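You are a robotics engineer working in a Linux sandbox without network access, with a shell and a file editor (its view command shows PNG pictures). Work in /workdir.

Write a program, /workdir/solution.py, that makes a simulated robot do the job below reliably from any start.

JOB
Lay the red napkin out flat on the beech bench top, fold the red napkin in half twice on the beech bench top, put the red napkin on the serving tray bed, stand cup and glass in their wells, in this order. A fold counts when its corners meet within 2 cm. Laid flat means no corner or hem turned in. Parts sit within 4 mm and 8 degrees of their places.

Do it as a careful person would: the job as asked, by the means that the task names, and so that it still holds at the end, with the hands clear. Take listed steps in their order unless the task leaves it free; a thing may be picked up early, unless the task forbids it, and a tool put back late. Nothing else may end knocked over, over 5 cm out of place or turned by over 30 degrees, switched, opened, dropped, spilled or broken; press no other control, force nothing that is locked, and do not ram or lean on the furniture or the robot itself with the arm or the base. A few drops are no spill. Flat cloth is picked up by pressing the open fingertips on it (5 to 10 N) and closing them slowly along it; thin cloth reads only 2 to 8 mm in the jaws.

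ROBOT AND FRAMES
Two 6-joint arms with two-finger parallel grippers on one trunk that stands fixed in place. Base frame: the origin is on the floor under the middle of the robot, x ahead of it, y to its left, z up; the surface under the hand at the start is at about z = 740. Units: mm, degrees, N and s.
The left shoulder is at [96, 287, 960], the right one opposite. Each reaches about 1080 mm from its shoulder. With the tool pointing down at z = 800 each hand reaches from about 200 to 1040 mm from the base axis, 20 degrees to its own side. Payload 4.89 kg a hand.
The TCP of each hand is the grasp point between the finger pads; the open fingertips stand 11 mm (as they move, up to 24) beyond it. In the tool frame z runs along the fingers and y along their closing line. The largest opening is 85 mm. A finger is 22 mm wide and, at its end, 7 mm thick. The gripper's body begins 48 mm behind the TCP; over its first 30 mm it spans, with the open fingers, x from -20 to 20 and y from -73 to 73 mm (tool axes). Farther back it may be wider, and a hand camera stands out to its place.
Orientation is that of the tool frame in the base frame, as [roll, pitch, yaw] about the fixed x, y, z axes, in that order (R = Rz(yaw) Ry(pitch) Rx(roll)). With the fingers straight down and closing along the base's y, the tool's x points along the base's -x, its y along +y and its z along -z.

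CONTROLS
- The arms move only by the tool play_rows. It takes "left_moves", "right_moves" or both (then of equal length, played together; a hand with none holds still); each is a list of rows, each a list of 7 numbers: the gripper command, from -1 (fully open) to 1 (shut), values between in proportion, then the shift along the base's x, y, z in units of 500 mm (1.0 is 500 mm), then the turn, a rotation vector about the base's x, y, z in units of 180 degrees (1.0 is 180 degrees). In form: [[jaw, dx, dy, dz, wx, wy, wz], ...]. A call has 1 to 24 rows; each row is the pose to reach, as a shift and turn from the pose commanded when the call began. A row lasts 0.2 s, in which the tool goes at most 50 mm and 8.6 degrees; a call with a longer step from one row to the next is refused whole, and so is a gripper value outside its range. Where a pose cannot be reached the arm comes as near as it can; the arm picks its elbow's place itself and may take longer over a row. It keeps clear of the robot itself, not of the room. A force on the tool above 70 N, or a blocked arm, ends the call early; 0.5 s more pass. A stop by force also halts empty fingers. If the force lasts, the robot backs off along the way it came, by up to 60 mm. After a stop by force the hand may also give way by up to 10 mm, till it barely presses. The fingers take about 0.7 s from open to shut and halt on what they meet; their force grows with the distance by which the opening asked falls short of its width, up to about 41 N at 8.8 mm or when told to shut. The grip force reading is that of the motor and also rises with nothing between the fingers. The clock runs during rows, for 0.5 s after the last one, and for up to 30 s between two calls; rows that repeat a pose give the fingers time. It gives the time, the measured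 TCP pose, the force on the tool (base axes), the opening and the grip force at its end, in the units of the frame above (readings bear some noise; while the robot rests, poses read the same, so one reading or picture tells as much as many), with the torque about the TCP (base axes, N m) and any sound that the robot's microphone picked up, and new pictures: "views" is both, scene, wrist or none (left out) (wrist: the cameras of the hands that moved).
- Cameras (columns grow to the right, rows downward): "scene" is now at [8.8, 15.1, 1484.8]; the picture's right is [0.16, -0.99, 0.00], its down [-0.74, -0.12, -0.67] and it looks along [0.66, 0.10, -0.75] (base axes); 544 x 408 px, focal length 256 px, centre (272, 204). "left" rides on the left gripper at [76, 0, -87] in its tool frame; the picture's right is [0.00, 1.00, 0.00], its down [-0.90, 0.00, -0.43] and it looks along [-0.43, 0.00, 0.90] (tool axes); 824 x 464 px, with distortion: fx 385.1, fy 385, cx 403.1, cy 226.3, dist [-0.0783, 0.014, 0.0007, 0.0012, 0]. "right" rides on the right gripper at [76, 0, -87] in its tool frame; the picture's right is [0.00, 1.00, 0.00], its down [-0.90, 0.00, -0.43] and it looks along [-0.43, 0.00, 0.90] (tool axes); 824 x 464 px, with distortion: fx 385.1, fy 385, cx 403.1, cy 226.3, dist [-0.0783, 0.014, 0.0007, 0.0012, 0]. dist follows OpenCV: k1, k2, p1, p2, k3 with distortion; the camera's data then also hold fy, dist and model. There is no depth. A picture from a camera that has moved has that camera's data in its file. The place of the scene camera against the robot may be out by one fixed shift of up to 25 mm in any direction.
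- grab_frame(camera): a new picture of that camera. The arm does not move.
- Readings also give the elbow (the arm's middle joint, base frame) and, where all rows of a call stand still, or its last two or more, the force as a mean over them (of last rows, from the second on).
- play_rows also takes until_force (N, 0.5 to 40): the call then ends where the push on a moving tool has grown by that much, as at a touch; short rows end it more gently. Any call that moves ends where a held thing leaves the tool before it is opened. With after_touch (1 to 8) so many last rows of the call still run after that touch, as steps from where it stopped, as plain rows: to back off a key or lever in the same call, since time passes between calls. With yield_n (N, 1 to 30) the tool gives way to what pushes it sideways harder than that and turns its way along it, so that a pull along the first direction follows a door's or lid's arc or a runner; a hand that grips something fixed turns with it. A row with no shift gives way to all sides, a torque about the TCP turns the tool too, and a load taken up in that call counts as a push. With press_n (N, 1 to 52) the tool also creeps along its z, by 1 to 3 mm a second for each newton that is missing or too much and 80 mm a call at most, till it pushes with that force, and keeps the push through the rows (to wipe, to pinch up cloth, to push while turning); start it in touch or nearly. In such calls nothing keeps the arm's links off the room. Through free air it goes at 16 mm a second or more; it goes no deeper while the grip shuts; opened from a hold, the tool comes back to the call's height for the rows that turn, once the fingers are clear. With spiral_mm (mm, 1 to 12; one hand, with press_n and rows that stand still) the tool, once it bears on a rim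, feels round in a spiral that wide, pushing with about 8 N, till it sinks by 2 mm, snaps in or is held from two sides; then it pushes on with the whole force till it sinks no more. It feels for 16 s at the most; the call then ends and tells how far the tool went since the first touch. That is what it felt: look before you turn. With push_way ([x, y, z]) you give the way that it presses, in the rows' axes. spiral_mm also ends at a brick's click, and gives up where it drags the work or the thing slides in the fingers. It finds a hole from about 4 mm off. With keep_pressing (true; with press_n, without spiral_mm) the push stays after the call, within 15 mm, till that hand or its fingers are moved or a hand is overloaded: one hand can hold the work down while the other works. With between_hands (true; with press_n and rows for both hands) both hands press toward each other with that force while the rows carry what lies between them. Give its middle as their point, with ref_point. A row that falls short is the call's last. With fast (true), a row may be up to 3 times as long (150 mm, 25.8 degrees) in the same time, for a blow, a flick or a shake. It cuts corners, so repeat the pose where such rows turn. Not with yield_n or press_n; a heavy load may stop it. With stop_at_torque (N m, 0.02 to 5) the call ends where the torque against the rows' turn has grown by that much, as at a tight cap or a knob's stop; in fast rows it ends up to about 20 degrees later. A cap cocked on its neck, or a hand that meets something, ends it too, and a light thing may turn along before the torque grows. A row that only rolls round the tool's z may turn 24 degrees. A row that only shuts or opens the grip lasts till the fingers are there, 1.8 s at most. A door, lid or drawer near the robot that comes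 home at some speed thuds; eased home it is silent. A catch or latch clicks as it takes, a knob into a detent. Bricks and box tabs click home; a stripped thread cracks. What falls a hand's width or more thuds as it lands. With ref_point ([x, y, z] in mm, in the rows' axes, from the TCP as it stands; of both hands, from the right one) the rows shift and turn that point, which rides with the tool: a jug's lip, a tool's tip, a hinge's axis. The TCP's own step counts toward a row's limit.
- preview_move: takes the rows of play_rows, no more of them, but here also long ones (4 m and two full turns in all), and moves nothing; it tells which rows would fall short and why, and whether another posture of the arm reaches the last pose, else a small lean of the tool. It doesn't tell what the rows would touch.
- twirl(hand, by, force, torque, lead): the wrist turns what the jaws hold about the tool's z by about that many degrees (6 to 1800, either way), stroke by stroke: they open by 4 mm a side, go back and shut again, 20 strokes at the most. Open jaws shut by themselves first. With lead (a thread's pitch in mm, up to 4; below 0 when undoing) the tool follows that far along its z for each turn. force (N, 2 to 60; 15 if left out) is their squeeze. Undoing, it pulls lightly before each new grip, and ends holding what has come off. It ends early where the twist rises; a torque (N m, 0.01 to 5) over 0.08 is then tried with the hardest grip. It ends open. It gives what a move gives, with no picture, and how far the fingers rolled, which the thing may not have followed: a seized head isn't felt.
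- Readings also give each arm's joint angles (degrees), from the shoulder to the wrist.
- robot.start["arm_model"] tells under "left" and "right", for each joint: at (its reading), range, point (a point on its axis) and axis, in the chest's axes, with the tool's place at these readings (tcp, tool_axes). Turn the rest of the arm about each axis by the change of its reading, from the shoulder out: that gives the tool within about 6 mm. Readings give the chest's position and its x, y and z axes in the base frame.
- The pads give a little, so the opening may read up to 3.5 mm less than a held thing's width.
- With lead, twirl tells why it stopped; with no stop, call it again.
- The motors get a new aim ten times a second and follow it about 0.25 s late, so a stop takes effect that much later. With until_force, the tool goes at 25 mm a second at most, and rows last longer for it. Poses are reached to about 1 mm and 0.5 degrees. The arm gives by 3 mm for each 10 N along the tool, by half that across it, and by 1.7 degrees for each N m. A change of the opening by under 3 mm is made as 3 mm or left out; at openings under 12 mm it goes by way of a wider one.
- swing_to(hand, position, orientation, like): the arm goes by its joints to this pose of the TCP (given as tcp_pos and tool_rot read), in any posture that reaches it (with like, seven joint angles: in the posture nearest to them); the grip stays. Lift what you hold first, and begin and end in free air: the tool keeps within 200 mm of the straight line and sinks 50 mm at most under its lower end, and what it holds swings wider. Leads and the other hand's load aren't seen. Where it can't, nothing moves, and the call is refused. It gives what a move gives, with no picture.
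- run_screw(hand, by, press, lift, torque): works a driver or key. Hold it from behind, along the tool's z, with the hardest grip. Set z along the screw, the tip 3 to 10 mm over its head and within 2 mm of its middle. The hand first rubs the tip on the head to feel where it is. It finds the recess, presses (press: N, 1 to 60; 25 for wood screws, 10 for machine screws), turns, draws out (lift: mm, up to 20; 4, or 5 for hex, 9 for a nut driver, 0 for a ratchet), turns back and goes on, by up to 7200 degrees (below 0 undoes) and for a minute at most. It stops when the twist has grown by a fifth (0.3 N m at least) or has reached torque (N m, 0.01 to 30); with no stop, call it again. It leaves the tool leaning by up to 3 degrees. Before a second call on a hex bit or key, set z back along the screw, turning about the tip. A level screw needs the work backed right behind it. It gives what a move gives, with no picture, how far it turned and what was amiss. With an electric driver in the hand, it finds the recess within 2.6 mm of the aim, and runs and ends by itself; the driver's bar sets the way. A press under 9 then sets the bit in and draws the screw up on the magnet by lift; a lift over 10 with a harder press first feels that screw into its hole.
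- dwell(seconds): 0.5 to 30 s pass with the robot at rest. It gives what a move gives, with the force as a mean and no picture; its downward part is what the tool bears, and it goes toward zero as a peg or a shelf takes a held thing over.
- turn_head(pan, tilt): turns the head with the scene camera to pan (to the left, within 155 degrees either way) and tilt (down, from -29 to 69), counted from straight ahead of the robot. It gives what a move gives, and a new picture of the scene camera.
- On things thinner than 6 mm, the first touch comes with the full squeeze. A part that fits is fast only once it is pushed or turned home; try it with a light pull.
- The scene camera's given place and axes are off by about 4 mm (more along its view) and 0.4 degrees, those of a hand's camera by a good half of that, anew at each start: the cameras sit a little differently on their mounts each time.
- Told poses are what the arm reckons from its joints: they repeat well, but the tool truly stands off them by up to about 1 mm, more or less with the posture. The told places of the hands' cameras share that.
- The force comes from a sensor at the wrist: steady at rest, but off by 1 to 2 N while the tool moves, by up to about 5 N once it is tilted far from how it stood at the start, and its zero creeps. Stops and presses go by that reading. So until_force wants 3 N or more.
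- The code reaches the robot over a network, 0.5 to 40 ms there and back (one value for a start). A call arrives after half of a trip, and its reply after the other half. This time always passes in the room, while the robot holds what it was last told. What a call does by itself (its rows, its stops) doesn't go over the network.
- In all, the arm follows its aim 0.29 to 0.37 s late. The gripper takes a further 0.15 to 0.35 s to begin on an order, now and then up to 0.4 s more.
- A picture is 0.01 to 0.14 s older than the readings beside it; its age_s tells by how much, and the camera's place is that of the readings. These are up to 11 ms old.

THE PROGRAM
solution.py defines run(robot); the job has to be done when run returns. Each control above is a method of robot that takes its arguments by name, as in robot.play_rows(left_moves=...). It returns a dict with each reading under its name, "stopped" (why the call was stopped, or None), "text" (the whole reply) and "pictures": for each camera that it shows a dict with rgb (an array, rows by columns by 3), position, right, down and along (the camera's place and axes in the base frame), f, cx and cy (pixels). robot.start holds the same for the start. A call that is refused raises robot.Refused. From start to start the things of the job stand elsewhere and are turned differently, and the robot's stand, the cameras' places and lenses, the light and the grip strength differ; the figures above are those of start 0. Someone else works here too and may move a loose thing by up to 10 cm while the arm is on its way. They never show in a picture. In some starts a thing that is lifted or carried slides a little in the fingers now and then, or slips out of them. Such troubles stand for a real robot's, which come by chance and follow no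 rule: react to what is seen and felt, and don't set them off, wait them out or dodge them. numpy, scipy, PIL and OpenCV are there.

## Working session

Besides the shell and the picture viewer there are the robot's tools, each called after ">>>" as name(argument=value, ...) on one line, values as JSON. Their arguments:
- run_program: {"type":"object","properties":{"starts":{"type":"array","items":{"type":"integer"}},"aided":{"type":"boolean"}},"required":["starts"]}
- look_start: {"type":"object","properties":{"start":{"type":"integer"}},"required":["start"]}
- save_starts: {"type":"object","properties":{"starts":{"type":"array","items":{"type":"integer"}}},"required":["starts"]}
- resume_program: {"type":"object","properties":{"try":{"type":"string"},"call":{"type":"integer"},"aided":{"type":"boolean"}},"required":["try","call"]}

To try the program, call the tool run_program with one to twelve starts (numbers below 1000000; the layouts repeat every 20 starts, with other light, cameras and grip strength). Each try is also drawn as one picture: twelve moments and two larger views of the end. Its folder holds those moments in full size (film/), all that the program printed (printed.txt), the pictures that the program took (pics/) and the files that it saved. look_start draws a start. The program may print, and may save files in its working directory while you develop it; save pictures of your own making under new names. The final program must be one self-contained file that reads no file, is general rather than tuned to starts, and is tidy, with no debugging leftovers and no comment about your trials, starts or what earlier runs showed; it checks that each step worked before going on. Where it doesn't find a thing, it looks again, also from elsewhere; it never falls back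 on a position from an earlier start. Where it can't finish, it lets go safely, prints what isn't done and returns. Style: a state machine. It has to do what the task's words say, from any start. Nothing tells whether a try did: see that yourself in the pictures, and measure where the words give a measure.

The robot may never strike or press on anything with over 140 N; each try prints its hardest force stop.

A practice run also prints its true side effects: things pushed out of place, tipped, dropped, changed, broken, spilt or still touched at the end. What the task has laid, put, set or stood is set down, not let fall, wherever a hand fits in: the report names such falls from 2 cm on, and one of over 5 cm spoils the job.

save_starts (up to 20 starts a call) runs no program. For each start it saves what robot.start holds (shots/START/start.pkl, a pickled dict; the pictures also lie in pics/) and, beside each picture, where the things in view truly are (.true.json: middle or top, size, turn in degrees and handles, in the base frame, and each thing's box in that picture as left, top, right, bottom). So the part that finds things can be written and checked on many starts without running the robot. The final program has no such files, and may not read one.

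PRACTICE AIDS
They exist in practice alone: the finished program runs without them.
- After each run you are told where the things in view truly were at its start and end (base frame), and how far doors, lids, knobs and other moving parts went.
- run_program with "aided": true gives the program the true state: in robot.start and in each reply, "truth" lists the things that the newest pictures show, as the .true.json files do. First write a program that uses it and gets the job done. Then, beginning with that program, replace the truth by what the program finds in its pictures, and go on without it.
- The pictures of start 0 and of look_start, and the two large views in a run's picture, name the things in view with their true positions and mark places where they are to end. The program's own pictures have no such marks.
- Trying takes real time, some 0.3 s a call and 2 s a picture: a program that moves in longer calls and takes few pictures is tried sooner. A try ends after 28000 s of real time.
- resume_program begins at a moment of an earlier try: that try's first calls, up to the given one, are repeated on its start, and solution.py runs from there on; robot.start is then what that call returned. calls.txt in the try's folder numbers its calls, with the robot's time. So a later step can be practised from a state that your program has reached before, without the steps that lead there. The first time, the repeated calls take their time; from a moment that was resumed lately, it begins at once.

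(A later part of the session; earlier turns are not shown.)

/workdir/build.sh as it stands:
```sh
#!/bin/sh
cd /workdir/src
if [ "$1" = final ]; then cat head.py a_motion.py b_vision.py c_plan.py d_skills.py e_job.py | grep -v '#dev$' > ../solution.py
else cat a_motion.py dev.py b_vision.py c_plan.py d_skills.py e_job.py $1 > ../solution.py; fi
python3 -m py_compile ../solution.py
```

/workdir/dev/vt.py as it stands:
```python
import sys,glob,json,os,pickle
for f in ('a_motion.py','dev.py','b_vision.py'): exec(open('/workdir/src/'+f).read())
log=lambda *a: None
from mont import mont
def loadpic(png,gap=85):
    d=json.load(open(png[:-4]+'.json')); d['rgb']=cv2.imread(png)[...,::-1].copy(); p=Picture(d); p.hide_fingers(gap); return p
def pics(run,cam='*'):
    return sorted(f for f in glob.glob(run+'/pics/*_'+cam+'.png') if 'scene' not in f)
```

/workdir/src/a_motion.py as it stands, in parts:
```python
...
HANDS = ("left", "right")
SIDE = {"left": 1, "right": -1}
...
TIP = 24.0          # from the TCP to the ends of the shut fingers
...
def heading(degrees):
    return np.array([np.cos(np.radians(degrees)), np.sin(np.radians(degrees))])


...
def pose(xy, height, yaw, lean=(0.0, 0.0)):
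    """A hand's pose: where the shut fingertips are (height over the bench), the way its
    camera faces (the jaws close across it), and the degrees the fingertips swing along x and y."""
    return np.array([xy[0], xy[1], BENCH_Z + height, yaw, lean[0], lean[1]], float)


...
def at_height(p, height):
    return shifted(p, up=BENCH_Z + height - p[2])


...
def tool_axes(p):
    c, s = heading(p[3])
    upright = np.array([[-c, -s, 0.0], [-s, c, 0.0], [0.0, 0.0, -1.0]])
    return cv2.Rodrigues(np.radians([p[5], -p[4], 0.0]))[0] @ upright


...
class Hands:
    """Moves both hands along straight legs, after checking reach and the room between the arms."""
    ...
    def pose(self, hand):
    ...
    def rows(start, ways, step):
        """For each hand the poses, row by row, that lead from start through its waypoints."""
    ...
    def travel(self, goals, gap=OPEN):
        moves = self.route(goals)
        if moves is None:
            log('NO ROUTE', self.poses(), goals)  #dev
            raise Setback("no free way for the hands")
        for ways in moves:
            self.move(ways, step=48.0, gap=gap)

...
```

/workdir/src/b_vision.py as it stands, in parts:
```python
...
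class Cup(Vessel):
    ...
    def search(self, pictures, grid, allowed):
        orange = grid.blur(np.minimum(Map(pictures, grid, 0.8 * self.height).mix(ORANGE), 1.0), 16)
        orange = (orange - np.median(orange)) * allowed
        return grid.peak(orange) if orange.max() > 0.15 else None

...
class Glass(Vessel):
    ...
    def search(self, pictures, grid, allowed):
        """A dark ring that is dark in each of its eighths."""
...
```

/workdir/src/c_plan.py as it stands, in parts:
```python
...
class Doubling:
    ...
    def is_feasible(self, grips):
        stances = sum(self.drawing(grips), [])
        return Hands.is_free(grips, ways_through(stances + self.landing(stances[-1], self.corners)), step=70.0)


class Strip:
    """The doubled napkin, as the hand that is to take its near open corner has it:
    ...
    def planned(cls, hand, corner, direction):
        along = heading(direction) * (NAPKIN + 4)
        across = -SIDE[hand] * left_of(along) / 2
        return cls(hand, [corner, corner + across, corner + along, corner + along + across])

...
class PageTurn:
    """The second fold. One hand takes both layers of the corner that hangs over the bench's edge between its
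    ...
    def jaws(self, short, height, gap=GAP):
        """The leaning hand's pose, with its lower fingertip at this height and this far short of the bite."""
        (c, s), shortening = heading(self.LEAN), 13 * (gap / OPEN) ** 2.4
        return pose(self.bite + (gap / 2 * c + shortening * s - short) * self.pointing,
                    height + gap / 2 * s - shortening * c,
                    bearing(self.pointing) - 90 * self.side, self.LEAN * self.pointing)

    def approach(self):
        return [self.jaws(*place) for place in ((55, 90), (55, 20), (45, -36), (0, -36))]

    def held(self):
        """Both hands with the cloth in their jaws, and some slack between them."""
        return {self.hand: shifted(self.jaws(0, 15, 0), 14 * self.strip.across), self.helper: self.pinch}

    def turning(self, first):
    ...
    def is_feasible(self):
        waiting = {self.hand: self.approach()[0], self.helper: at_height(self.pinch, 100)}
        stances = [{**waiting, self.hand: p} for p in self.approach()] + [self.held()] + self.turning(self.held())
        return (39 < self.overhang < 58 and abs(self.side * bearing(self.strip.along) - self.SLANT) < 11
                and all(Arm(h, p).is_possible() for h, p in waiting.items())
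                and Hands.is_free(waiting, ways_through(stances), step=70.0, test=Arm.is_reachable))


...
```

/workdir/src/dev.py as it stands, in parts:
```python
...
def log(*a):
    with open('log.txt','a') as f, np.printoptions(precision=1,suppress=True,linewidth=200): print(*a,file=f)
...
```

```bash
cd /workdir/dev; cat pq.py | head -30; python3 fa.py 098 2009 2010 2012 2014 2017 2018 | grep -E "^(---|FOLD1|corner|near|down|FOLD2|      drift)" | cut -c1-120
```

```text
# pq.py run tag start... : hand pictures just after a truth tag, with the true corners drawn in
from sn import *
run,tag=sys.argv[1:3]; ims=[]; n=int(os.environ.get('COLS',3)); W=int(os.environ.get('W',520)); b,a=map(float,os.environ.get('WIN','0,0.7').split(','))
for s in sys.argv[3:]:
    d=f'/workdir/runs/{run}_start{s}'; t0,t1,oc=moments(d,tag)[int(os.environ.get('IDX',0))]
    for t,f in timed(d):
        if t1+b<=t<=t1+a and 'scene' not in f and os.environ.get('CAM','') in f.split('_')[-1]:
            im=cv2.imread(f); im=np.uint8(255*(im/255.)**0.75); P=loadpic(f)
            for q in oc:
                uv=P.project(np.array([q],float)); uv=np.ravel(uv[0] if isinstance(uv,tuple) else uv)[:2]
                if np.all(np.abs(uv)<2000): cv2.circle(im,(int(uv[0]),int(uv[1])),4,(255,0,0),-1)
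            im=cv2.resize(im,(W,W*464//824),interpolation=cv2.INTER_AREA); cv2.putText(im,f'{s} {t:.0f} {f.split("_")[-1][0]}',(3,15),0,0.55,(0,255,0),2); ims.append(im)
while len(ims)%n: ims.append(ims[0]*0)
cv2.imwrite('m.png',np.vstack([np.hstack(ims[i:i+n]) for i in range(0,len(ims),n)]))
--- 2009
FOLD1 t338.3 top-bottom near (  9, -4, 17) z 20.0 far ( -3, 12,  2) z 6.0
FOLD1 t356.7 top-bottom near ( -5,-10, 41) z 20.0 far ( -3, 12,  2) z 5.0
corner L2 ( -3, 12,  2) L3 (-320,  3, 21) L4 (-337, -1, 18) L1 moved (  0,  0,  0)
near   L2 ( -6, 11,  1) L3 (-74,  3, 53) L4 (-49,  3, 53) L1 moved (  8,  4,  0)
      drift [-7.1 11.1]
down   L2 ( -3,  7,  1) L3 (-53, 11, 30) L4 (-28, 10, 28) L1 moved (  7,  3, -2)
FOLD2  L2 ( -4,  6,  1) L3 (-35,  5,  9) L4 (-17, 12, 22) L1 moved (  8,  1, -2)
FOLD2  L2 ( -2,  1,  1) L3 (-29,  6,  4) L4 (-16, 10,  9) L1 moved (  8,  1, -2)
FOLD2  L2 ( -1,  3,  1) L3 ( -7, 18,  6) L4 ( -5, 20, 21) L1 moved (-80,-38, -2)
--- 2010
FOLD1 t425.1 top-bottom near ( 23,-10,  1) z 2.0 far (  7,-12,  0) z 1.0
FOLD1 t445.3 top-bottom near ( 18,-14, 20) z 2.0 far (  7,-12,  1) z 2.0
corner L2 (  7,-11,  1) L3 (-322,-17, 30) L4 (-349,-11, 15) L1 moved (  0,  0,  0)
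FOLD1 t763.1 top-bottom near (  5, 11,  5) z 6.0 far (  8,  6,  8) z 9.0
FOLD1 t782.1 top-bottom near (-11,  1, 35) z 3.0 far (  8,  7,  8) z 9.0
corner L2 (  7,  5,  9) L3 (-330, -9, 29) L4 (-341,  4, 12) L1 moved (  0,  0,  0)
near   L2 (  7,  6,  9) L3 (-47,  1, 58) L4 (-29, 13, 47) L1 moved ( -7,  5,  1)
      drift [-0.4 2.5]
down   L2 (  9,  5,  7) L3 (-16,  4, 30) L4 (  3, 15, 18) L1 moved ( -8,  6,  1)
--- 2012
FOLD1 t392.6 top-bottom near ( 15,  0,  6) z 8.0 far (  4,-10, -1) z 1.0
FOLD1 t413.2 top-bottom near ( -6,-12,  9) z -3.0 far (-14,  0,  4) z 7.0
corner L2 (-13, -1,  5) L3 (-336, -9, 27) L4 (-338,  2, 15) L1 moved (  0,  0,  0)
near   L2 (-13, -1,  3) L3 (-51, -5, 62) L4 (-44,  8, 51) L1 moved (  6,  2,  1)
      drift [-8.8 -7.8]
--- 2014
FOLD1 t472.3 top-bottom near (  7,  9,  5) z 9.0 far (  1, -3,  7) z 8.0
FOLD1 t491.1 top-bottom near ( -3,  1, 20) z -15.0 far ( -0, -4,  5) z 6.0
FOLD1 t507.5 top-bottom near (-18,  1, 20) z -34.0 far (  1, -4,  7) z 8.0
FOLD1 t523.9 top-bottom near ( -6,  3, 21) z -18.0 far (  1, -3,  7) z 8.0
corner L2 (  1, -4,  6) L3 (-332, -6, 26) L4 (-339,-11, 28) L1 moved (  0,  0,  0)
near   L2 (  2, -3,  1) L3 (-41, -8, 60) L4 (-29,-12, 64) L1 moved (-11, 10,  0)
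      drift [-7.5 19.2]
down   L2 (  1, -4,  0) L3 (-26,  4, 33) L4 (-13, -1, 36) L1 moved (-11, 11,  0)
FOLD2  L2 (  0, -4,  0) L3 (-24, 15, 11) L4 (  5, -9,  5) L1 moved (-10, 12,  0)
FOLD2  L2 (  1, -4,  0) L3 (-22, 15,  6) L4 (  7, -8,  9) L1 moved (-10, 12,  0)
--- 2017
FOLD1 t255.0 top-bottom near ( -1,  4, 21) z 22.0 far ( -7, 11,  0) z 6.0
FOLD1 t273.8 top-bottom near ( -2,  1, 33) z 22.0 far ( -7, 11, -1) z 5.0
corner L2 ( -6, 12, -1) L3 (-332,  9, 15) L4 (-337,  2, 18) L1 moved (  0,  0,  0)
near   L2 ( -7, 11,  0) L3 (-47, -7, 54) L4 (-43, -6, 53) L1 moved ( -1,  7,  0)
      drift [-6.1 12.9]
down   L2 ( -6, 12,  0) L3 (-26,  0, 31) L4 (-22,  2, 30) L1 moved ( -1,  6, -5)
FOLD2  L2 (-14, 11,  1) L3 (-13, -8,  0) L4 (-10, -4, 17) L1 moved ( -1,  6, -5)
FOLD2  L2 (-14, 11,  1) L3 ( -6, -9,  0) L4 (-11, -6, 11) L1 moved ( -0,  7, -5)
--- 2018
FOLD1 t263.1 top-bottom near (  6, 10, -3) z 4.0 far (  4, -3, -2) z 1.0
FOLD1 t283.2 top-bottom near ( -7, -6, 16) z 0.0 far ( -5, 12, -5) z 4.0
FOLD1 t303.4 top-bottom near ( -9, -7, 19) z 0.0 far ( -5, 11, -5) z 4.0
corner L2 ( -5, 12, -5) L3 (-343, -6, 21) L4 (-343,  0, 14) L1 moved (  0,  0,  0)
FOLD1 t627.9 top-bottom near ( 15, 25, 29) z 30.0 far (-27, -9,  9) z 15.0
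FOLD1 t648.1 top-bottom near ( 17,-18, 37) z 16.0 far (-16, 25, 28) z 29.0
corner L2 (-16, 25, 28) L3 (-316,  9, 29) L4 (-343, 15, 15) L1 moved (  0,  0,  0)
near   L2 (-21, 28, 28) L3 (-71, 13, 61) L4 (-38, 22, 52) L1 moved (  5,  1,  0)
      drift [-0.6 -2. ]
down   L2 ( -3, 13, 17) L3 (-43, 13, 33) L4 ( -9, 18, 22) L1 moved (  7, -1,  0)
FOLD2  L2 ( -3, 11, 16) L3 (-23, 38, 13) L4 ( 14, 42, 14) L1 moved ( 11,  5,  0)
FOLD2  L2 ( -1, 11,  8) L3 (-22, 38, 13) L4 ( 14, 42, 14) L1 moved ( 11,  5,  0)
FOLD2  L2 ( -5,-10,  8) L3 ( -1,-42, 12) L4 (-35,-34, 15) L1 moved (-80,226,  0)
```

```bash
cd /workdir/dev; WIN=-4,-0.3 CAM=right COLS=3 W=560 python3 pq.py 098 corner 2000 2002 2003 2009 2014 2017; cp m.png m1.png; WIN=0,1.5 COLS=4 W=420 python3 pq.py 098 near 2000 2002 2003 2009 2014 2017;  python3 -c "
import cv2,numpy as np
a=cv2.imread('m1.png');b=cv2.imread('m.png');print(a.shape,b.shape);cv2.imwrite('m.png',np.vstack([a,b]))"
```

```text
(630, 1680, 3) (708, 1680, 3)
```

View /workdir/dev/m.png

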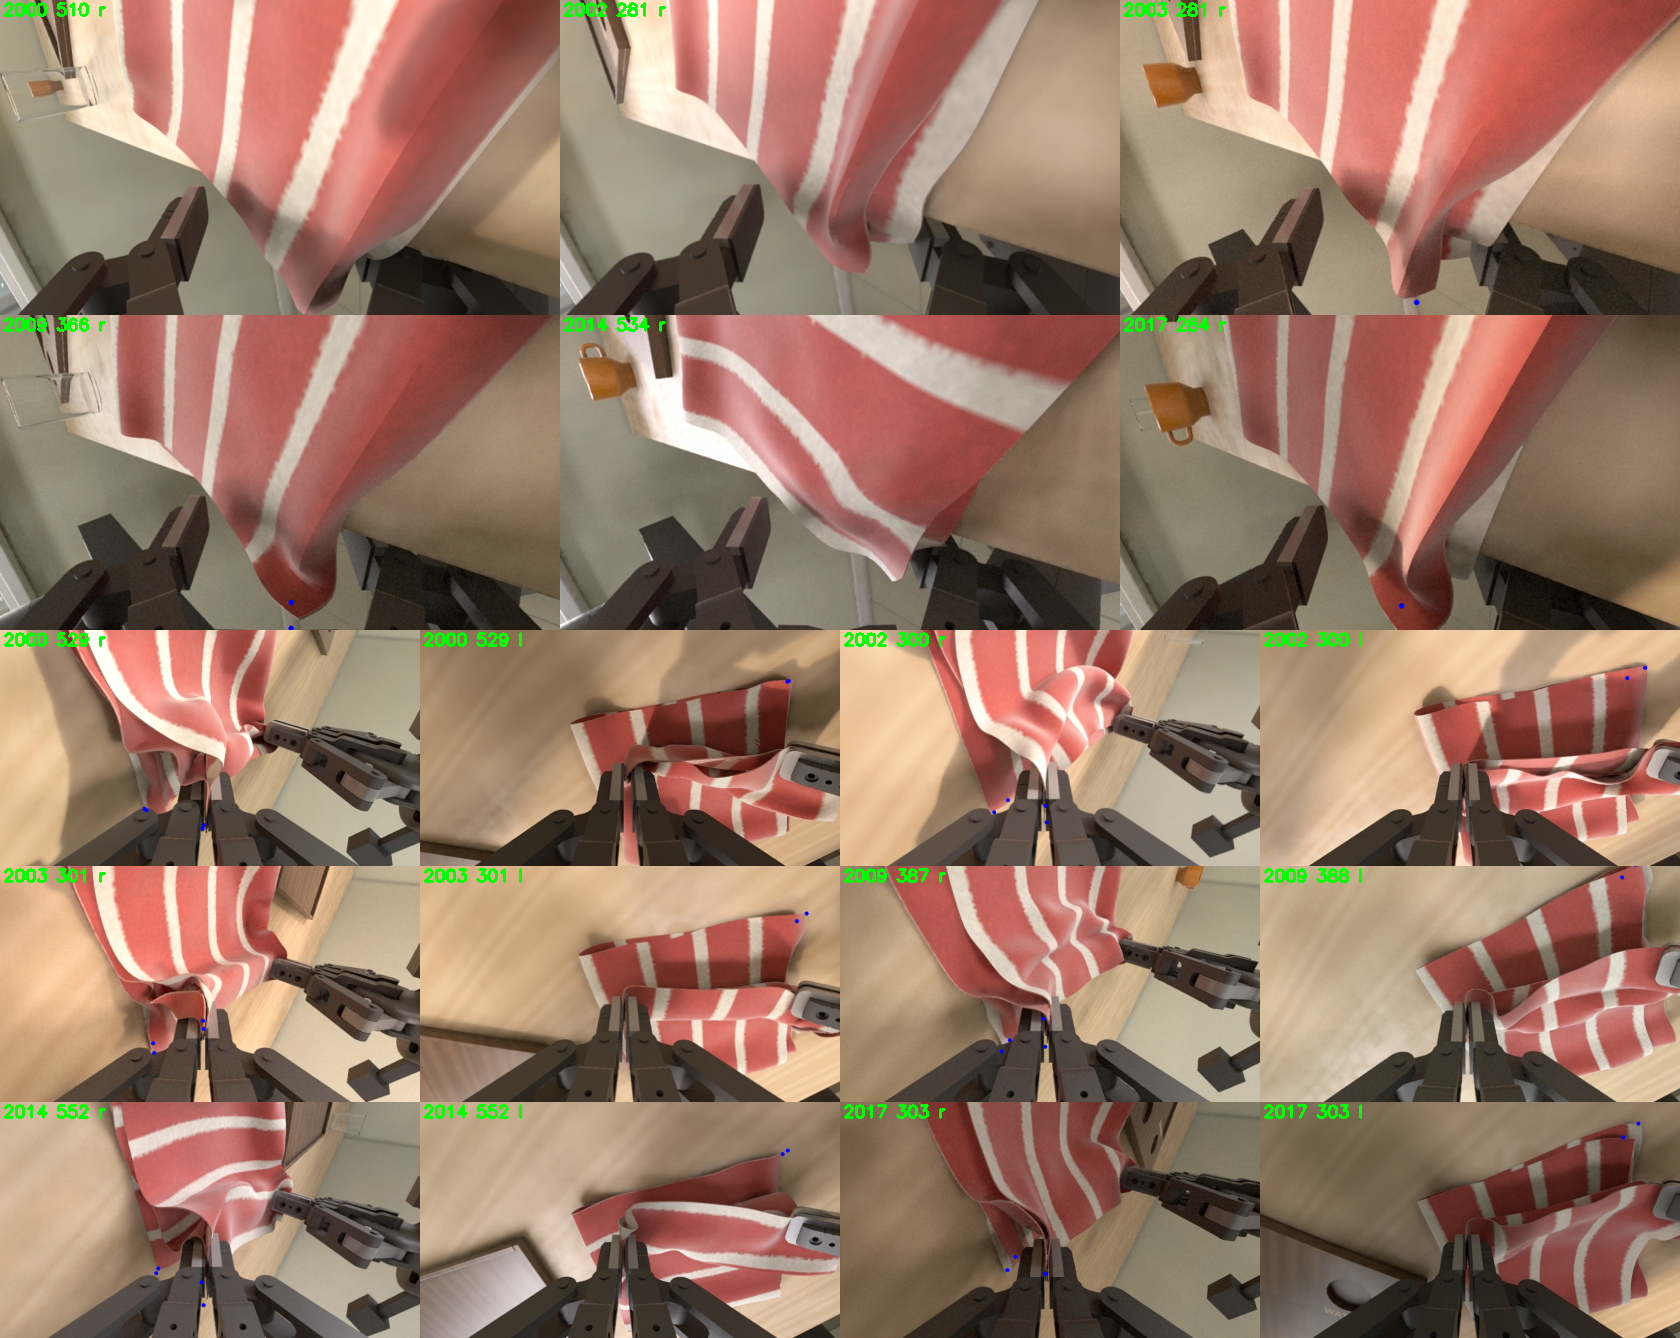

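```bash
cd /workdir/runs/098_start2001; grep -n -B6 -A3 "SETBACK" log.txt | cut -c1-200 | head -30; awk '$2>289 && $2<312' calls.txt | cut -c1-260 | head; cat ../../dev/t4.py | head -20
```

```text
25-touched True 10.2 carrying 0.1 t 81.6 | l [402.3, 536.3, 777.2, -54.7, 0.2, 0.1] F[0.0, 0.2, 0.3] gap 54.7 ff 20.3 | r [430.1, -480.0, 1060.1, -0.1, -0.2, -0.2] F[0.3, -0.1, 0.4] gap 85.1 ff 0.0
26-touched True 10.2 carrying 0.1 t 82.6 | l [402.3, 536.3, 777.2, -54.7, 0.2, 0.1] F[-0.1, 0.1, 0.5] gap 54.7 ff 20.9 | r [430.1, -480.0, 1060.1, -0.1, -0.2, -0.2] F[0.8, 0.2, 0.4] gap 85.1 ff 0.2
27-touched True 10.2 carrying 0.1 t 83.6 | l [402.4, 536.4, 777.2, -54.7, 0.2, 0.1] F[-0.1, -0.2, 0.1] gap 54.7 ff 20.5 | r [430.1, -480.0, 1060.1, -0.1, -0.2, -0.2] F[0.9, 0.3, 0.3] gap 85.1 ff 0.0
28-== clear_workplace 87.3
29-  circle 24.3 [ 0.1 -0.4 24.6] round 1.0
30-  circle 24.3 [ 1.3 -1.5 24.6] round 0.31
31:SETBACK the glass has moved
32-== recover 94.7
33-== survey 96.8
34-  tray score 0.74 0.58
35-layout [ 282. -394.] [1074.  798.] [538. 298.] 118 [402. 536.] [ 411.6 -319.3] [ 689.6 -230. ] [ 602. -124.]
36-== prepare 103.2
37-== clear_workplace 103.2
38-  circle 24.3 [ 1.7  0.6 22.2] round 0.31
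39:SETBACK the glass is not where it was
40-== recover 107.1
41-== survey 108.3
42-  tray score 0.72 0.56
--
83-  gain 0 wrong 1665
84-== check_first_fold 281.9
85-fold1 lengths [354.  360.4] widths [180.9 180.9] share 0.487 blunt [11.3  0.4  3.2  0.8] dents [ 8.8 -3.2  5.8  8.5] corners [[242.0, -95.0], [310.0, -263.0], [554.0, 73.0], [628.0, -93.0]] overhan
86-T FOLD1 t 289.4 [[546, 63, 748], [551, 53, 744], [246, -102, 736], [252, -98, 723]] open 0.51 top 757.0 pairs [ 11.9  14.9 342.6]
87-== take_corner 289.4
88-  gain 0 wrong 3463
89:SETBACK a hand fell short of its aim
90-== recover 302.2
91-== survey 305.1
92-  tray score 0.64 0.51
--
148 289.4 s play_rows
149 289.4 s grab_frame
150 289.6 s grab_frame
151 296.2 s play_rows
152 298.4 s play_rows
153 298.5 s grab_frame
154 299.6 s play_rows
155 302.2 s play_rows
156 303.4 s play_rows
157 305.1 s play_rows
from vt import *
import vt,time
exec(open('/workdir/src/c_plan.py').read())
def layout_of(s):
    th={}
    for g in glob.glob(f'/workdir/shots/{s}/pics/*.true.json'):
        t=json.load(open(g)); t=t['things'] if isinstance(t,dict) else t
        for x in t: th[x['name']]=x
    b=Bench.__new__(Bench); bt=np.array(th['beech bench top']['top'][:2]); b.low=bt-[395,595]; b.high=bt+[395,595]
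    return Layout(b,Tray(th['serving tray']['centre'][:2],th['serving tray']['yaw']+90),[]),th
def desc(pl):
    if pl is None: return 'NONE'
    return f"c{pl.centre.astype(int).tolist()} d{bearing(pl.forward):.0f} lean{max(norm(p[4:]) for w in pl.laying.values() for p in w):.0f}"
def fw(g): a=bearing(g['left'][:2]-g['right'][:2]); return [a+90,a-90]
if __name__=='__main__':
  for s in range(20):
    t0=time.time(); L,th=layout_of(s); W=L.workplace(); out=[s,W.astype(int)]
    def best(a,b,lay,pref,forwards=None,check=None):
        for g in pairs_of_grips(a,b):
            pl=lay.plan(L,g,g,forwards or fw(g),pref,check)
```

```bash
cd /workdir/dev; python3 - <<'E'
import re,glob,json,pickle
tab={}
for d in sorted(glob.glob('/workdir/runs/098_start*')):
    m={}
    for l in open(d+'/log.txt'):
        if l.startswith('calibrated'):
            n=[float(x) for x in re.findall(r'-?\d+\.?\d*',l.split('misfit')[0])]; m[l.split()[1]]=n[2:6]
    print(d[-4:],m)
E
cat t14.py | head -30
```

```text
2000 {'left': [-1.6, 1.6, 0.2, 0.1], 'right': [-0.5, 0.8, 0.1, -0.4]}
2001 {'left': [-1.5, 1.5, -0.0, 0.0], 'right': [1.3, -0.6, -0.0, -0.1]}
2002 {'left': [1.1, 1.6, -0.0, -0.1], 'right': [0.7, 1.6, 0.3, 0.4]}
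2003 {'left': [0.1, 1.2, 0.3, 0.2], 'right': [1.3, 0.0, 0.2, 0.1]}
2008 {'left': [1.9, 0.4, -0.1, 0.3], 'right': [-0.5, 0.4, 0.1, 0.0]}
2009 {'left': [-0.8, 0.8, 0.1, 0.1], 'right': [-0.4, 1.7, 0.0, 0.2]}
2010 {'left': [-0.7, 0.3, -0.1, 0.2], 'right': [0.7, -0.8, -0.0, 0.1]}
2011 {'left': [1.1, -0.2, 0.1, 0.3], 'right': [-1.3, -1.1, -0.1, 0.0]}
2012 {'left': [0.5, -0.8, 0.2, 0.1], 'right': [-1.6, 0.0, -0.1, 0.0]}
2014 {'left': [0.8, -1.7, 0.2, 0.3], 'right': [-0.8, 0.9, 0.2, 0.0]}
2017 {'left': [-1.8, 0.7, 0.3, 0.1], 'right': [0.1, -0.1, -0.2, -0.2]}
2018 {'left': [-0.8, 0.6, 0.1, 0.2], 'right': [1.0, -1.0, -0.0, -0.1]}
from t4 import *
for s in range(20):
    t0=time.time(); L,th=layout_of(s); Arm.walls=L.bench.high
    d,g=plan_folds(L); c=(g.centre+(g.far_open+g.far_fold)/2)/2; f=unit(g.across-g.along)
    gr,w=plan_tow(L,c+100*f,c,130); out=[s,g.hand]
    if gr is None:
        p,t=tow_start(L,c,bearing(f)); out+=['pre',(p-c).round(),round(wrap(t-bearing(f)))]; gr,w=plan_tow(L,p+100*heading(t),p,130)
    print(*out,'turn',round(w[-1][3]-gr[3]),round(np.abs(np.diff([p[3] for p in w])).sum()),'len',round(np.linalg.norm(np.diff(np.array(w)[:,:2],axis=0),axis=1).sum()),'lean',round(max(norm(p[4:]) for p in w)),'cpu',round(time.time()-t0,1))
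```

```bash
cd /workdir/src; cat > x_pv.py <<'E'
def preview(H,h,poses):
    now=H.pose(h); axes=tool_axes(now); rows=[]
    for p in poses:
        goal=tool_axes(p); shift=(p[:3]-TIP*goal[:,2])-(now[:3]-TIP*axes[:,2]); turn=Rotation.from_matrix(goal@axes.T).as_rotvec()
        rows.append([-0.5,*shift/500,*turn/np.pi])
    return H.robot.preview_move(**{h+'_moves':rows})
def run(robot):
    H=Hands(robot); H.travel(Hands.REST); first=True
    for hand in HANDS:
      for edge in (282,330,380):
        out=[]
        for y in range(-200,121,40):
            s=Strip.planned(hand,np.array([edge-47.,y*SIDE[hand]]),SIDE[hand]*28); pg=PageTurn(s,edge); ap=pg.approach()
            way=[at_height(ap[0],200)]+ap+[pg.held()[hand]]+[t[hand] for t in pg.turning(pg.held())]
            r=preview(H,hand,way)
            if first: log(r.keys()); first=False
            log(hand,edge,y*SIDE[hand],pg.is_feasible(),r['text'][:330].replace('\n',' '))
E
cd ..; ./build.sh x_pv.py
```

```text
(no output)
```

>>> run_program(starts=[1])

```text
start 1: the program ran to its end; ended at 5 s after 55 calls; force stops 0; side effects: none; picture: runs/099_start1/film.png
truly, at the start (base frame, mm): red napkin middle [682.0, -238.0, 748.0], its own corners [[634.0, -107.0, 741.0], [734.0, -292.0, 759.0], [696.0, -193.0, 753.0], [810.0, -241.0, 749.0]], 36% lying open; beech bench top top [680.0, 200.0, 740.0], turned 90.0 degrees; serving tray bed top [554.0, 264.0, 746.0], turned 27.0 degrees; serving tray middle [535.0, 301.0, 747.0], turned 27.0 degrees; orange demitasse cup middle [423.0, -233.0, 767.0], turned 20.0 degrees; small water glass middle [412.0, -319.0, 778.0], turned -101.0 degrees; shipping label middle [625.0, -525.0, 815.0], turned -90.0 degrees
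truly, at the end (base frame, mm): red napkin middle [682.0, -238.0, 748.0], its own corners [[634.0, -107.0, 741.0], [734.0, -292.0, 759.0], [696.0, -193.0, 753.0], [810.0, -241.0, 749.0]], 36% lying open; beech bench top top [680.0, 200.0, 740.0], turned 90.0 degrees; serving tray bed top [554.0, 264.0, 746.0], turned 27.0 degrees; serving tray middle [535.0, 301.0, 747.0], turned 27.0 degrees; orange demitasse cup middle [423.0, -233.0, 767.0], turned 20.0 degrees; small water glass middle [412.0, -319.0, 778.0], turned -101.0 degrees; almond cookie box middle [385.0, -470.0, 759.0], turned -3.0 degrees; shipping label middle [625.0, -525.0, 815.0], turned -90.0 degrees; ground coffee pack middle [385.0, -565.0, 760.0], turned 2.0 degrees; sugar cube box middle [508.0, -520.0, 755.0], turned -87.0 degrees; label feeder middle [655.0, -525.0, 777.0], turned -90.0 degrees; brown carton left wall middle [450.0, -715.0, 748.0], turned to 2.0 degrees (shut 90.0, open 0.0); brown carton left bottom flap middle [368.0, -715.0, 748.0], turned to 0.0 degrees (shut 90.0, open 0.0); brown carton left top flap middle [532.0, -715.0, 748.0], turned to 0.0 degrees (shut 90.0, open 0.0); brown carton middle [450.0, -745.0, 742.0], turned -90.0 degrees; brown carton front bottom flap middle [364.0, -745.0, 742.0], turned to 0.0 degrees (shut 90.0, open 0.0)
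truly, parts that move: brown carton left wall turns from 90 (shut) to 0 (open) degrees: 2 at the start, 2 to 2 on the way, 2 at the end; brown carton left bottom flap turns from 90 (shut) to 0 (open) degrees: 0 at the start, 0 to 0 on the way, 0 at the end; brown carton left top flap turns from 90 (shut) to 0 (open) degrees: 0 at the start, 0 to 0 on the way, 0 at the end; brown carton front bottom flap turns from 90 (shut) to 0 (open) degrees: 0 at the start, 0 to 0 on the way, 0 at the end
```

```bash
cd /workdir/runs/099_start1; sed -E 's/ +/ /g' log.txt | cut -c1-250 | awk 'NR<=19 || (NR>28 && NR<38)'
```

```text
dict_keys(['stopped', 'text', 'left hand would fall short', 'pictures'])
left 282 -200 True left hand would fall short: row 4, 5 (row 4: the arm would meet the robot's body; short by 17.0 mm and 0.0 degrees; another posture of the arm reaches the last pose)
left 282 -160 True left hand would fall short: row 4, 5 (row 4: the arm would meet the robot's body; short by 15.0 mm and 0.0 degrees; another posture of the arm reaches the last pose)
left 282 -120 True left hand would fall short: row 4, 5 (row 4: the arm would meet the robot's body; short by 13.0 mm and 0.0 degrees; another posture of the arm reaches the last pose)
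left 282 -80 True left hand would fall short: row 4, 5 (row 4: the arm would meet the robot's body; short by 11.0 mm and 0.0 degrees; another posture of the arm reaches the last pose)
left 282 -40 True left hand would fall short: row 4, 5 (row 4: the arm would meet the robot's body; short by 5.0 mm and 0.0 degrees; another posture of the arm reaches the last pose)
left 282 0 False left hand would fall short: row 5 (row 5: the arm would meet the robot's body; short by 29.0 mm and 0.0 degrees; another posture of the arm reaches the last pose)
left 282 40 False left hand would fall short: row 2, 3, 4, 5, 6, 7, 8, 9, 10, 11, 12 (row 2: the arm would meet the robot's body; short by 65.0 mm and 0.0 degrees; another posture of the arm reaches the last pose)
left 282 80 False left hand would fall short: row 2, 3, 4, 5, 6, 7, 8, 9, 10, 11, 12 (row 2: the arm would meet the robot's body; short by 83.0 mm and 0.0 degrees; another posture of the arm reaches the last pose)
left 282 120 False left hand would fall short: row 1, 2, 3, 4, 5, 6, 7, 8, 9, 10, 11, 12 (row 1: the arm would meet the robot's body; short by 202.0 mm and 87.0 degrees; another posture of the arm reaches the last pose)
left 330 -200 True every row is in reach
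left 330 -160 True every row is in reach
left 330 -120 True every row is in reach
left 330 -80 True every row is in reach
left 330 -40 True every row is in reach
left 330 0 True every row is in reach
left 330 40 False left hand would fall short: row 3, 4 (row 3: the arm would meet the robot's body; short by 53.0 mm and 0.0 degrees; another posture of the arm reaches the last pose)
left 330 80 False left hand would fall short: row 2, 3, 4, 5, 6, 7, 8 (row 2: the arm would meet the robot's body; short by 37.0 mm and 0.0 degrees; another posture of the arm reaches the last pose)
left 330 120 False left hand would fall short: row 1, 2, 3, 4, 5, 6, 7, 8, 9 (row 1: joint 6 at its end (1 is at the shoulder); short by 5.0 mm and 3.0 degrees; another posture of the arm reaches the last pose)
right 282 200 True right hand would fall short: row 4, 5 (row 4: the arm would meet the robot's body; short by 15.0 mm and 0.0 degrees; another posture of the arm reaches the last pose)
right 282 160 True right hand would fall short: row 4, 5 (row 4: the arm would meet the robot's body; short by 15.0 mm and 0.0 degrees; another posture of the arm reaches the last pose)
right 282 120 True right hand would fall short: row 4, 5 (row 4: the arm would meet the robot's body; short by 13.0 mm and 0.0 degrees; another posture of the arm reaches the last pose)
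right 282 80 True right hand would fall short: row 4, 5 (row 4: the arm would meet the robot's body; short by 9.0 mm and 0.0 degrees; another posture of the arm reaches the last pose)
right 282 40 True right hand would fall short: row 4, 5 (row 4: the arm would meet the robot's body; short by 5.0 mm and 0.0 degrees; another posture of the arm reaches the last pose)
right 282 0 False right hand would fall short: row 5 (row 5: the arm would meet the robot's body; short by 28.0 mm and 0.0 degrees; another posture of the arm reaches the last pose)
right 282 -40 False right hand would fall short: row 2, 3, 4, 5, 6, 7, 8, 9, 10, 11, 12 (row 2: the arm would meet the robot's body; short by 65.0 mm and 0.0 degrees; another posture of the arm reaches the last pose)
right 282 -80 False right hand would fall short: row 2, 3, 4, 5, 6, 7, 8, 9, 10, 11, 12 (row 2: the arm would meet the robot's body; short by 83.0 mm and 0.0 degrees; another posture of the arm reaches the last pose)
right 282 -120 False right hand would fall short: row 1, 2, 3, 4, 5, 6, 7, 8, 9, 10, 11, 12 (row 1: the arm would meet the robot's body; short by 203.0 mm and 87.0 degrees; another posture of the arm reaches the last pose)
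```

```bash
cd /workdir/src; python3 - <<'E'
s=open('x_pv.py').read(); s=s[:s.index('def run')]
s+='''
import re
def short(r):
    m=re.search(r'short by ([\\d.]+)',r['text']); return m.group(1)[:-2] if m else '.'
def run(robot):
    H=Hands(robot); H.travel(Hands.REST); hand='left'; edge=281
    for point,lean,depth in ((80,45,-36),(80,45,-26),(84,45,-36),(88,45,-36),(80,38,-36),(80,52,-36),(84,38,-30),(84,52,-30)):
        out=[]
        for y in (-160,-120,-80,-50,-20):
            PageTurn.LEAN=lean
            s=Strip.planned(hand,np.array([edge-47.,y]),28); pg=PageTurn(s,edge); pg.pointing=heading(-point); ap=[pg.jaws(*q) for q in ((55,200),(55,20),(45,depth),(0,depth))]
            out.append(short(preview(H,hand,ap)))
        log(point,lean,depth,out)
    for z in (200,55,30):
        log('hang',z,[short(preview(H,hand,[pose((edge-32,y),z,-90)])) for y in (-120,-60,0,60,120,180,240)])
'''
open('x_pv.py','w').write(s)
E
cd ..; ./build.sh x_pv.py
```

```text
(no output)
```

>>> run_program(starts=[1], aided=true)

```text
start 1: the program ran to its end; ended at 5 s after 62 calls; force stops 0; side effects: none; picture: runs/100_start1/film.png
truly, at the start (base frame, mm): red napkin middle [682.0, -238.0, 748.0], its own corners [[634.0, -107.0, 741.0], [734.0, -292.0, 759.0], [696.0, -193.0, 753.0], [810.0, -241.0, 749.0]], 36% lying open; beech bench top top [680.0, 200.0, 740.0], turned 90.0 degrees; serving tray bed top [554.0, 264.0, 746.0], turned 27.0 degrees; serving tray middle [535.0, 301.0, 747.0], turned 27.0 degrees; orange demitasse cup middle [423.0, -233.0, 767.0], turned 20.0 degrees; small water glass middle [412.0, -319.0, 778.0], turned -101.0 degrees; shipping label middle [625.0, -525.0, 815.0], turned -90.0 degrees
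truly, at the end (base frame, mm): red napkin middle [682.0, -238.0, 748.0], its own corners [[634.0, -107.0, 741.0], [734.0, -292.0, 759.0], [696.0, -193.0, 753.0], [810.0, -241.0, 749.0]], 36% lying open; beech bench top top [680.0, 200.0, 740.0], turned 90.0 degrees; serving tray bed top [554.0, 264.0, 746.0], turned 27.0 degrees; serving tray middle [535.0, 301.0, 747.0], turned 27.0 degrees; orange demitasse cup middle [423.0, -233.0, 767.0], turned 20.0 degrees; small water glass middle [412.0, -319.0, 778.0], turned -101.0 degrees; almond cookie box middle [385.0, -470.0, 759.0], turned -3.0 degrees; shipping label middle [625.0, -525.0, 815.0], turned -90.0 degrees; ground coffee pack middle [385.0, -565.0, 760.0], turned 2.0 degrees; sugar cube box middle [508.0, -520.0, 755.0], turned -87.0 degrees; label feeder middle [655.0, -525.0, 777.0], turned -90.0 degrees; brown carton left wall middle [450.0, -715.0, 748.0], turned to 2.0 degrees (shut 90.0, open 0.0); brown carton left bottom flap middle [368.0, -715.0, 748.0], turned to 0.0 degrees (shut 90.0, open 0.0); brown carton left top flap middle [532.0, -715.0, 748.0], turned to 0.0 degrees (shut 90.0, open 0.0); brown carton middle [450.0, -745.0, 742.0], turned -90.0 degrees; brown carton front bottom flap middle [364.0, -745.0, 742.0], turned to 0.0 degrees (shut 90.0, open 0.0)
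truly, parts that move: brown carton left wall turns from 90 (shut) to 0 (open) degrees: 2 at the start, 2 to 2 on the way, 2 at the end; brown carton left bottom flap turns from 90 (shut) to 0 (open) degrees: 0 at the start, 0 to 0 on the way, 0 at the end; brown carton left top flap turns from 90 (shut) to 0 (open) degrees: 0 at the start, 0 to 0 on the way, 0 at the end; brown carton front bottom flap turns from 90 (shut) to 0 (open) degrees: 0 at the start, 0 to 0 on the way, 0 at the end
```

```bash
cat /workdir/runs/100_start1/log.txt
```

```text
80 45 -36 ['15', '13', '11', '7', '40']
80 45 -26 ['6', '46', '39', '.', '.']
84 45 -36 ['9', '9', '6', '41', '15']
88 45 -36 ['.', '.', '38', '.', '.']
80 38 -36 ['.', '.', '.', '.', '.']
80 52 -36 ['47', '45', '41', '37', '43']
84 38 -30 ['.', '.', '.', '.', '.']
84 52 -30 ['34', '34', '30', '23', '16']
hang 200 ['.', '.', '.', '.', '.', '.', '.']
hang 55 ['.', '.', '.', '.', '.', '.', '.']
hang 30 ['.', '.', '.', '.', '.', '.', '20']
```

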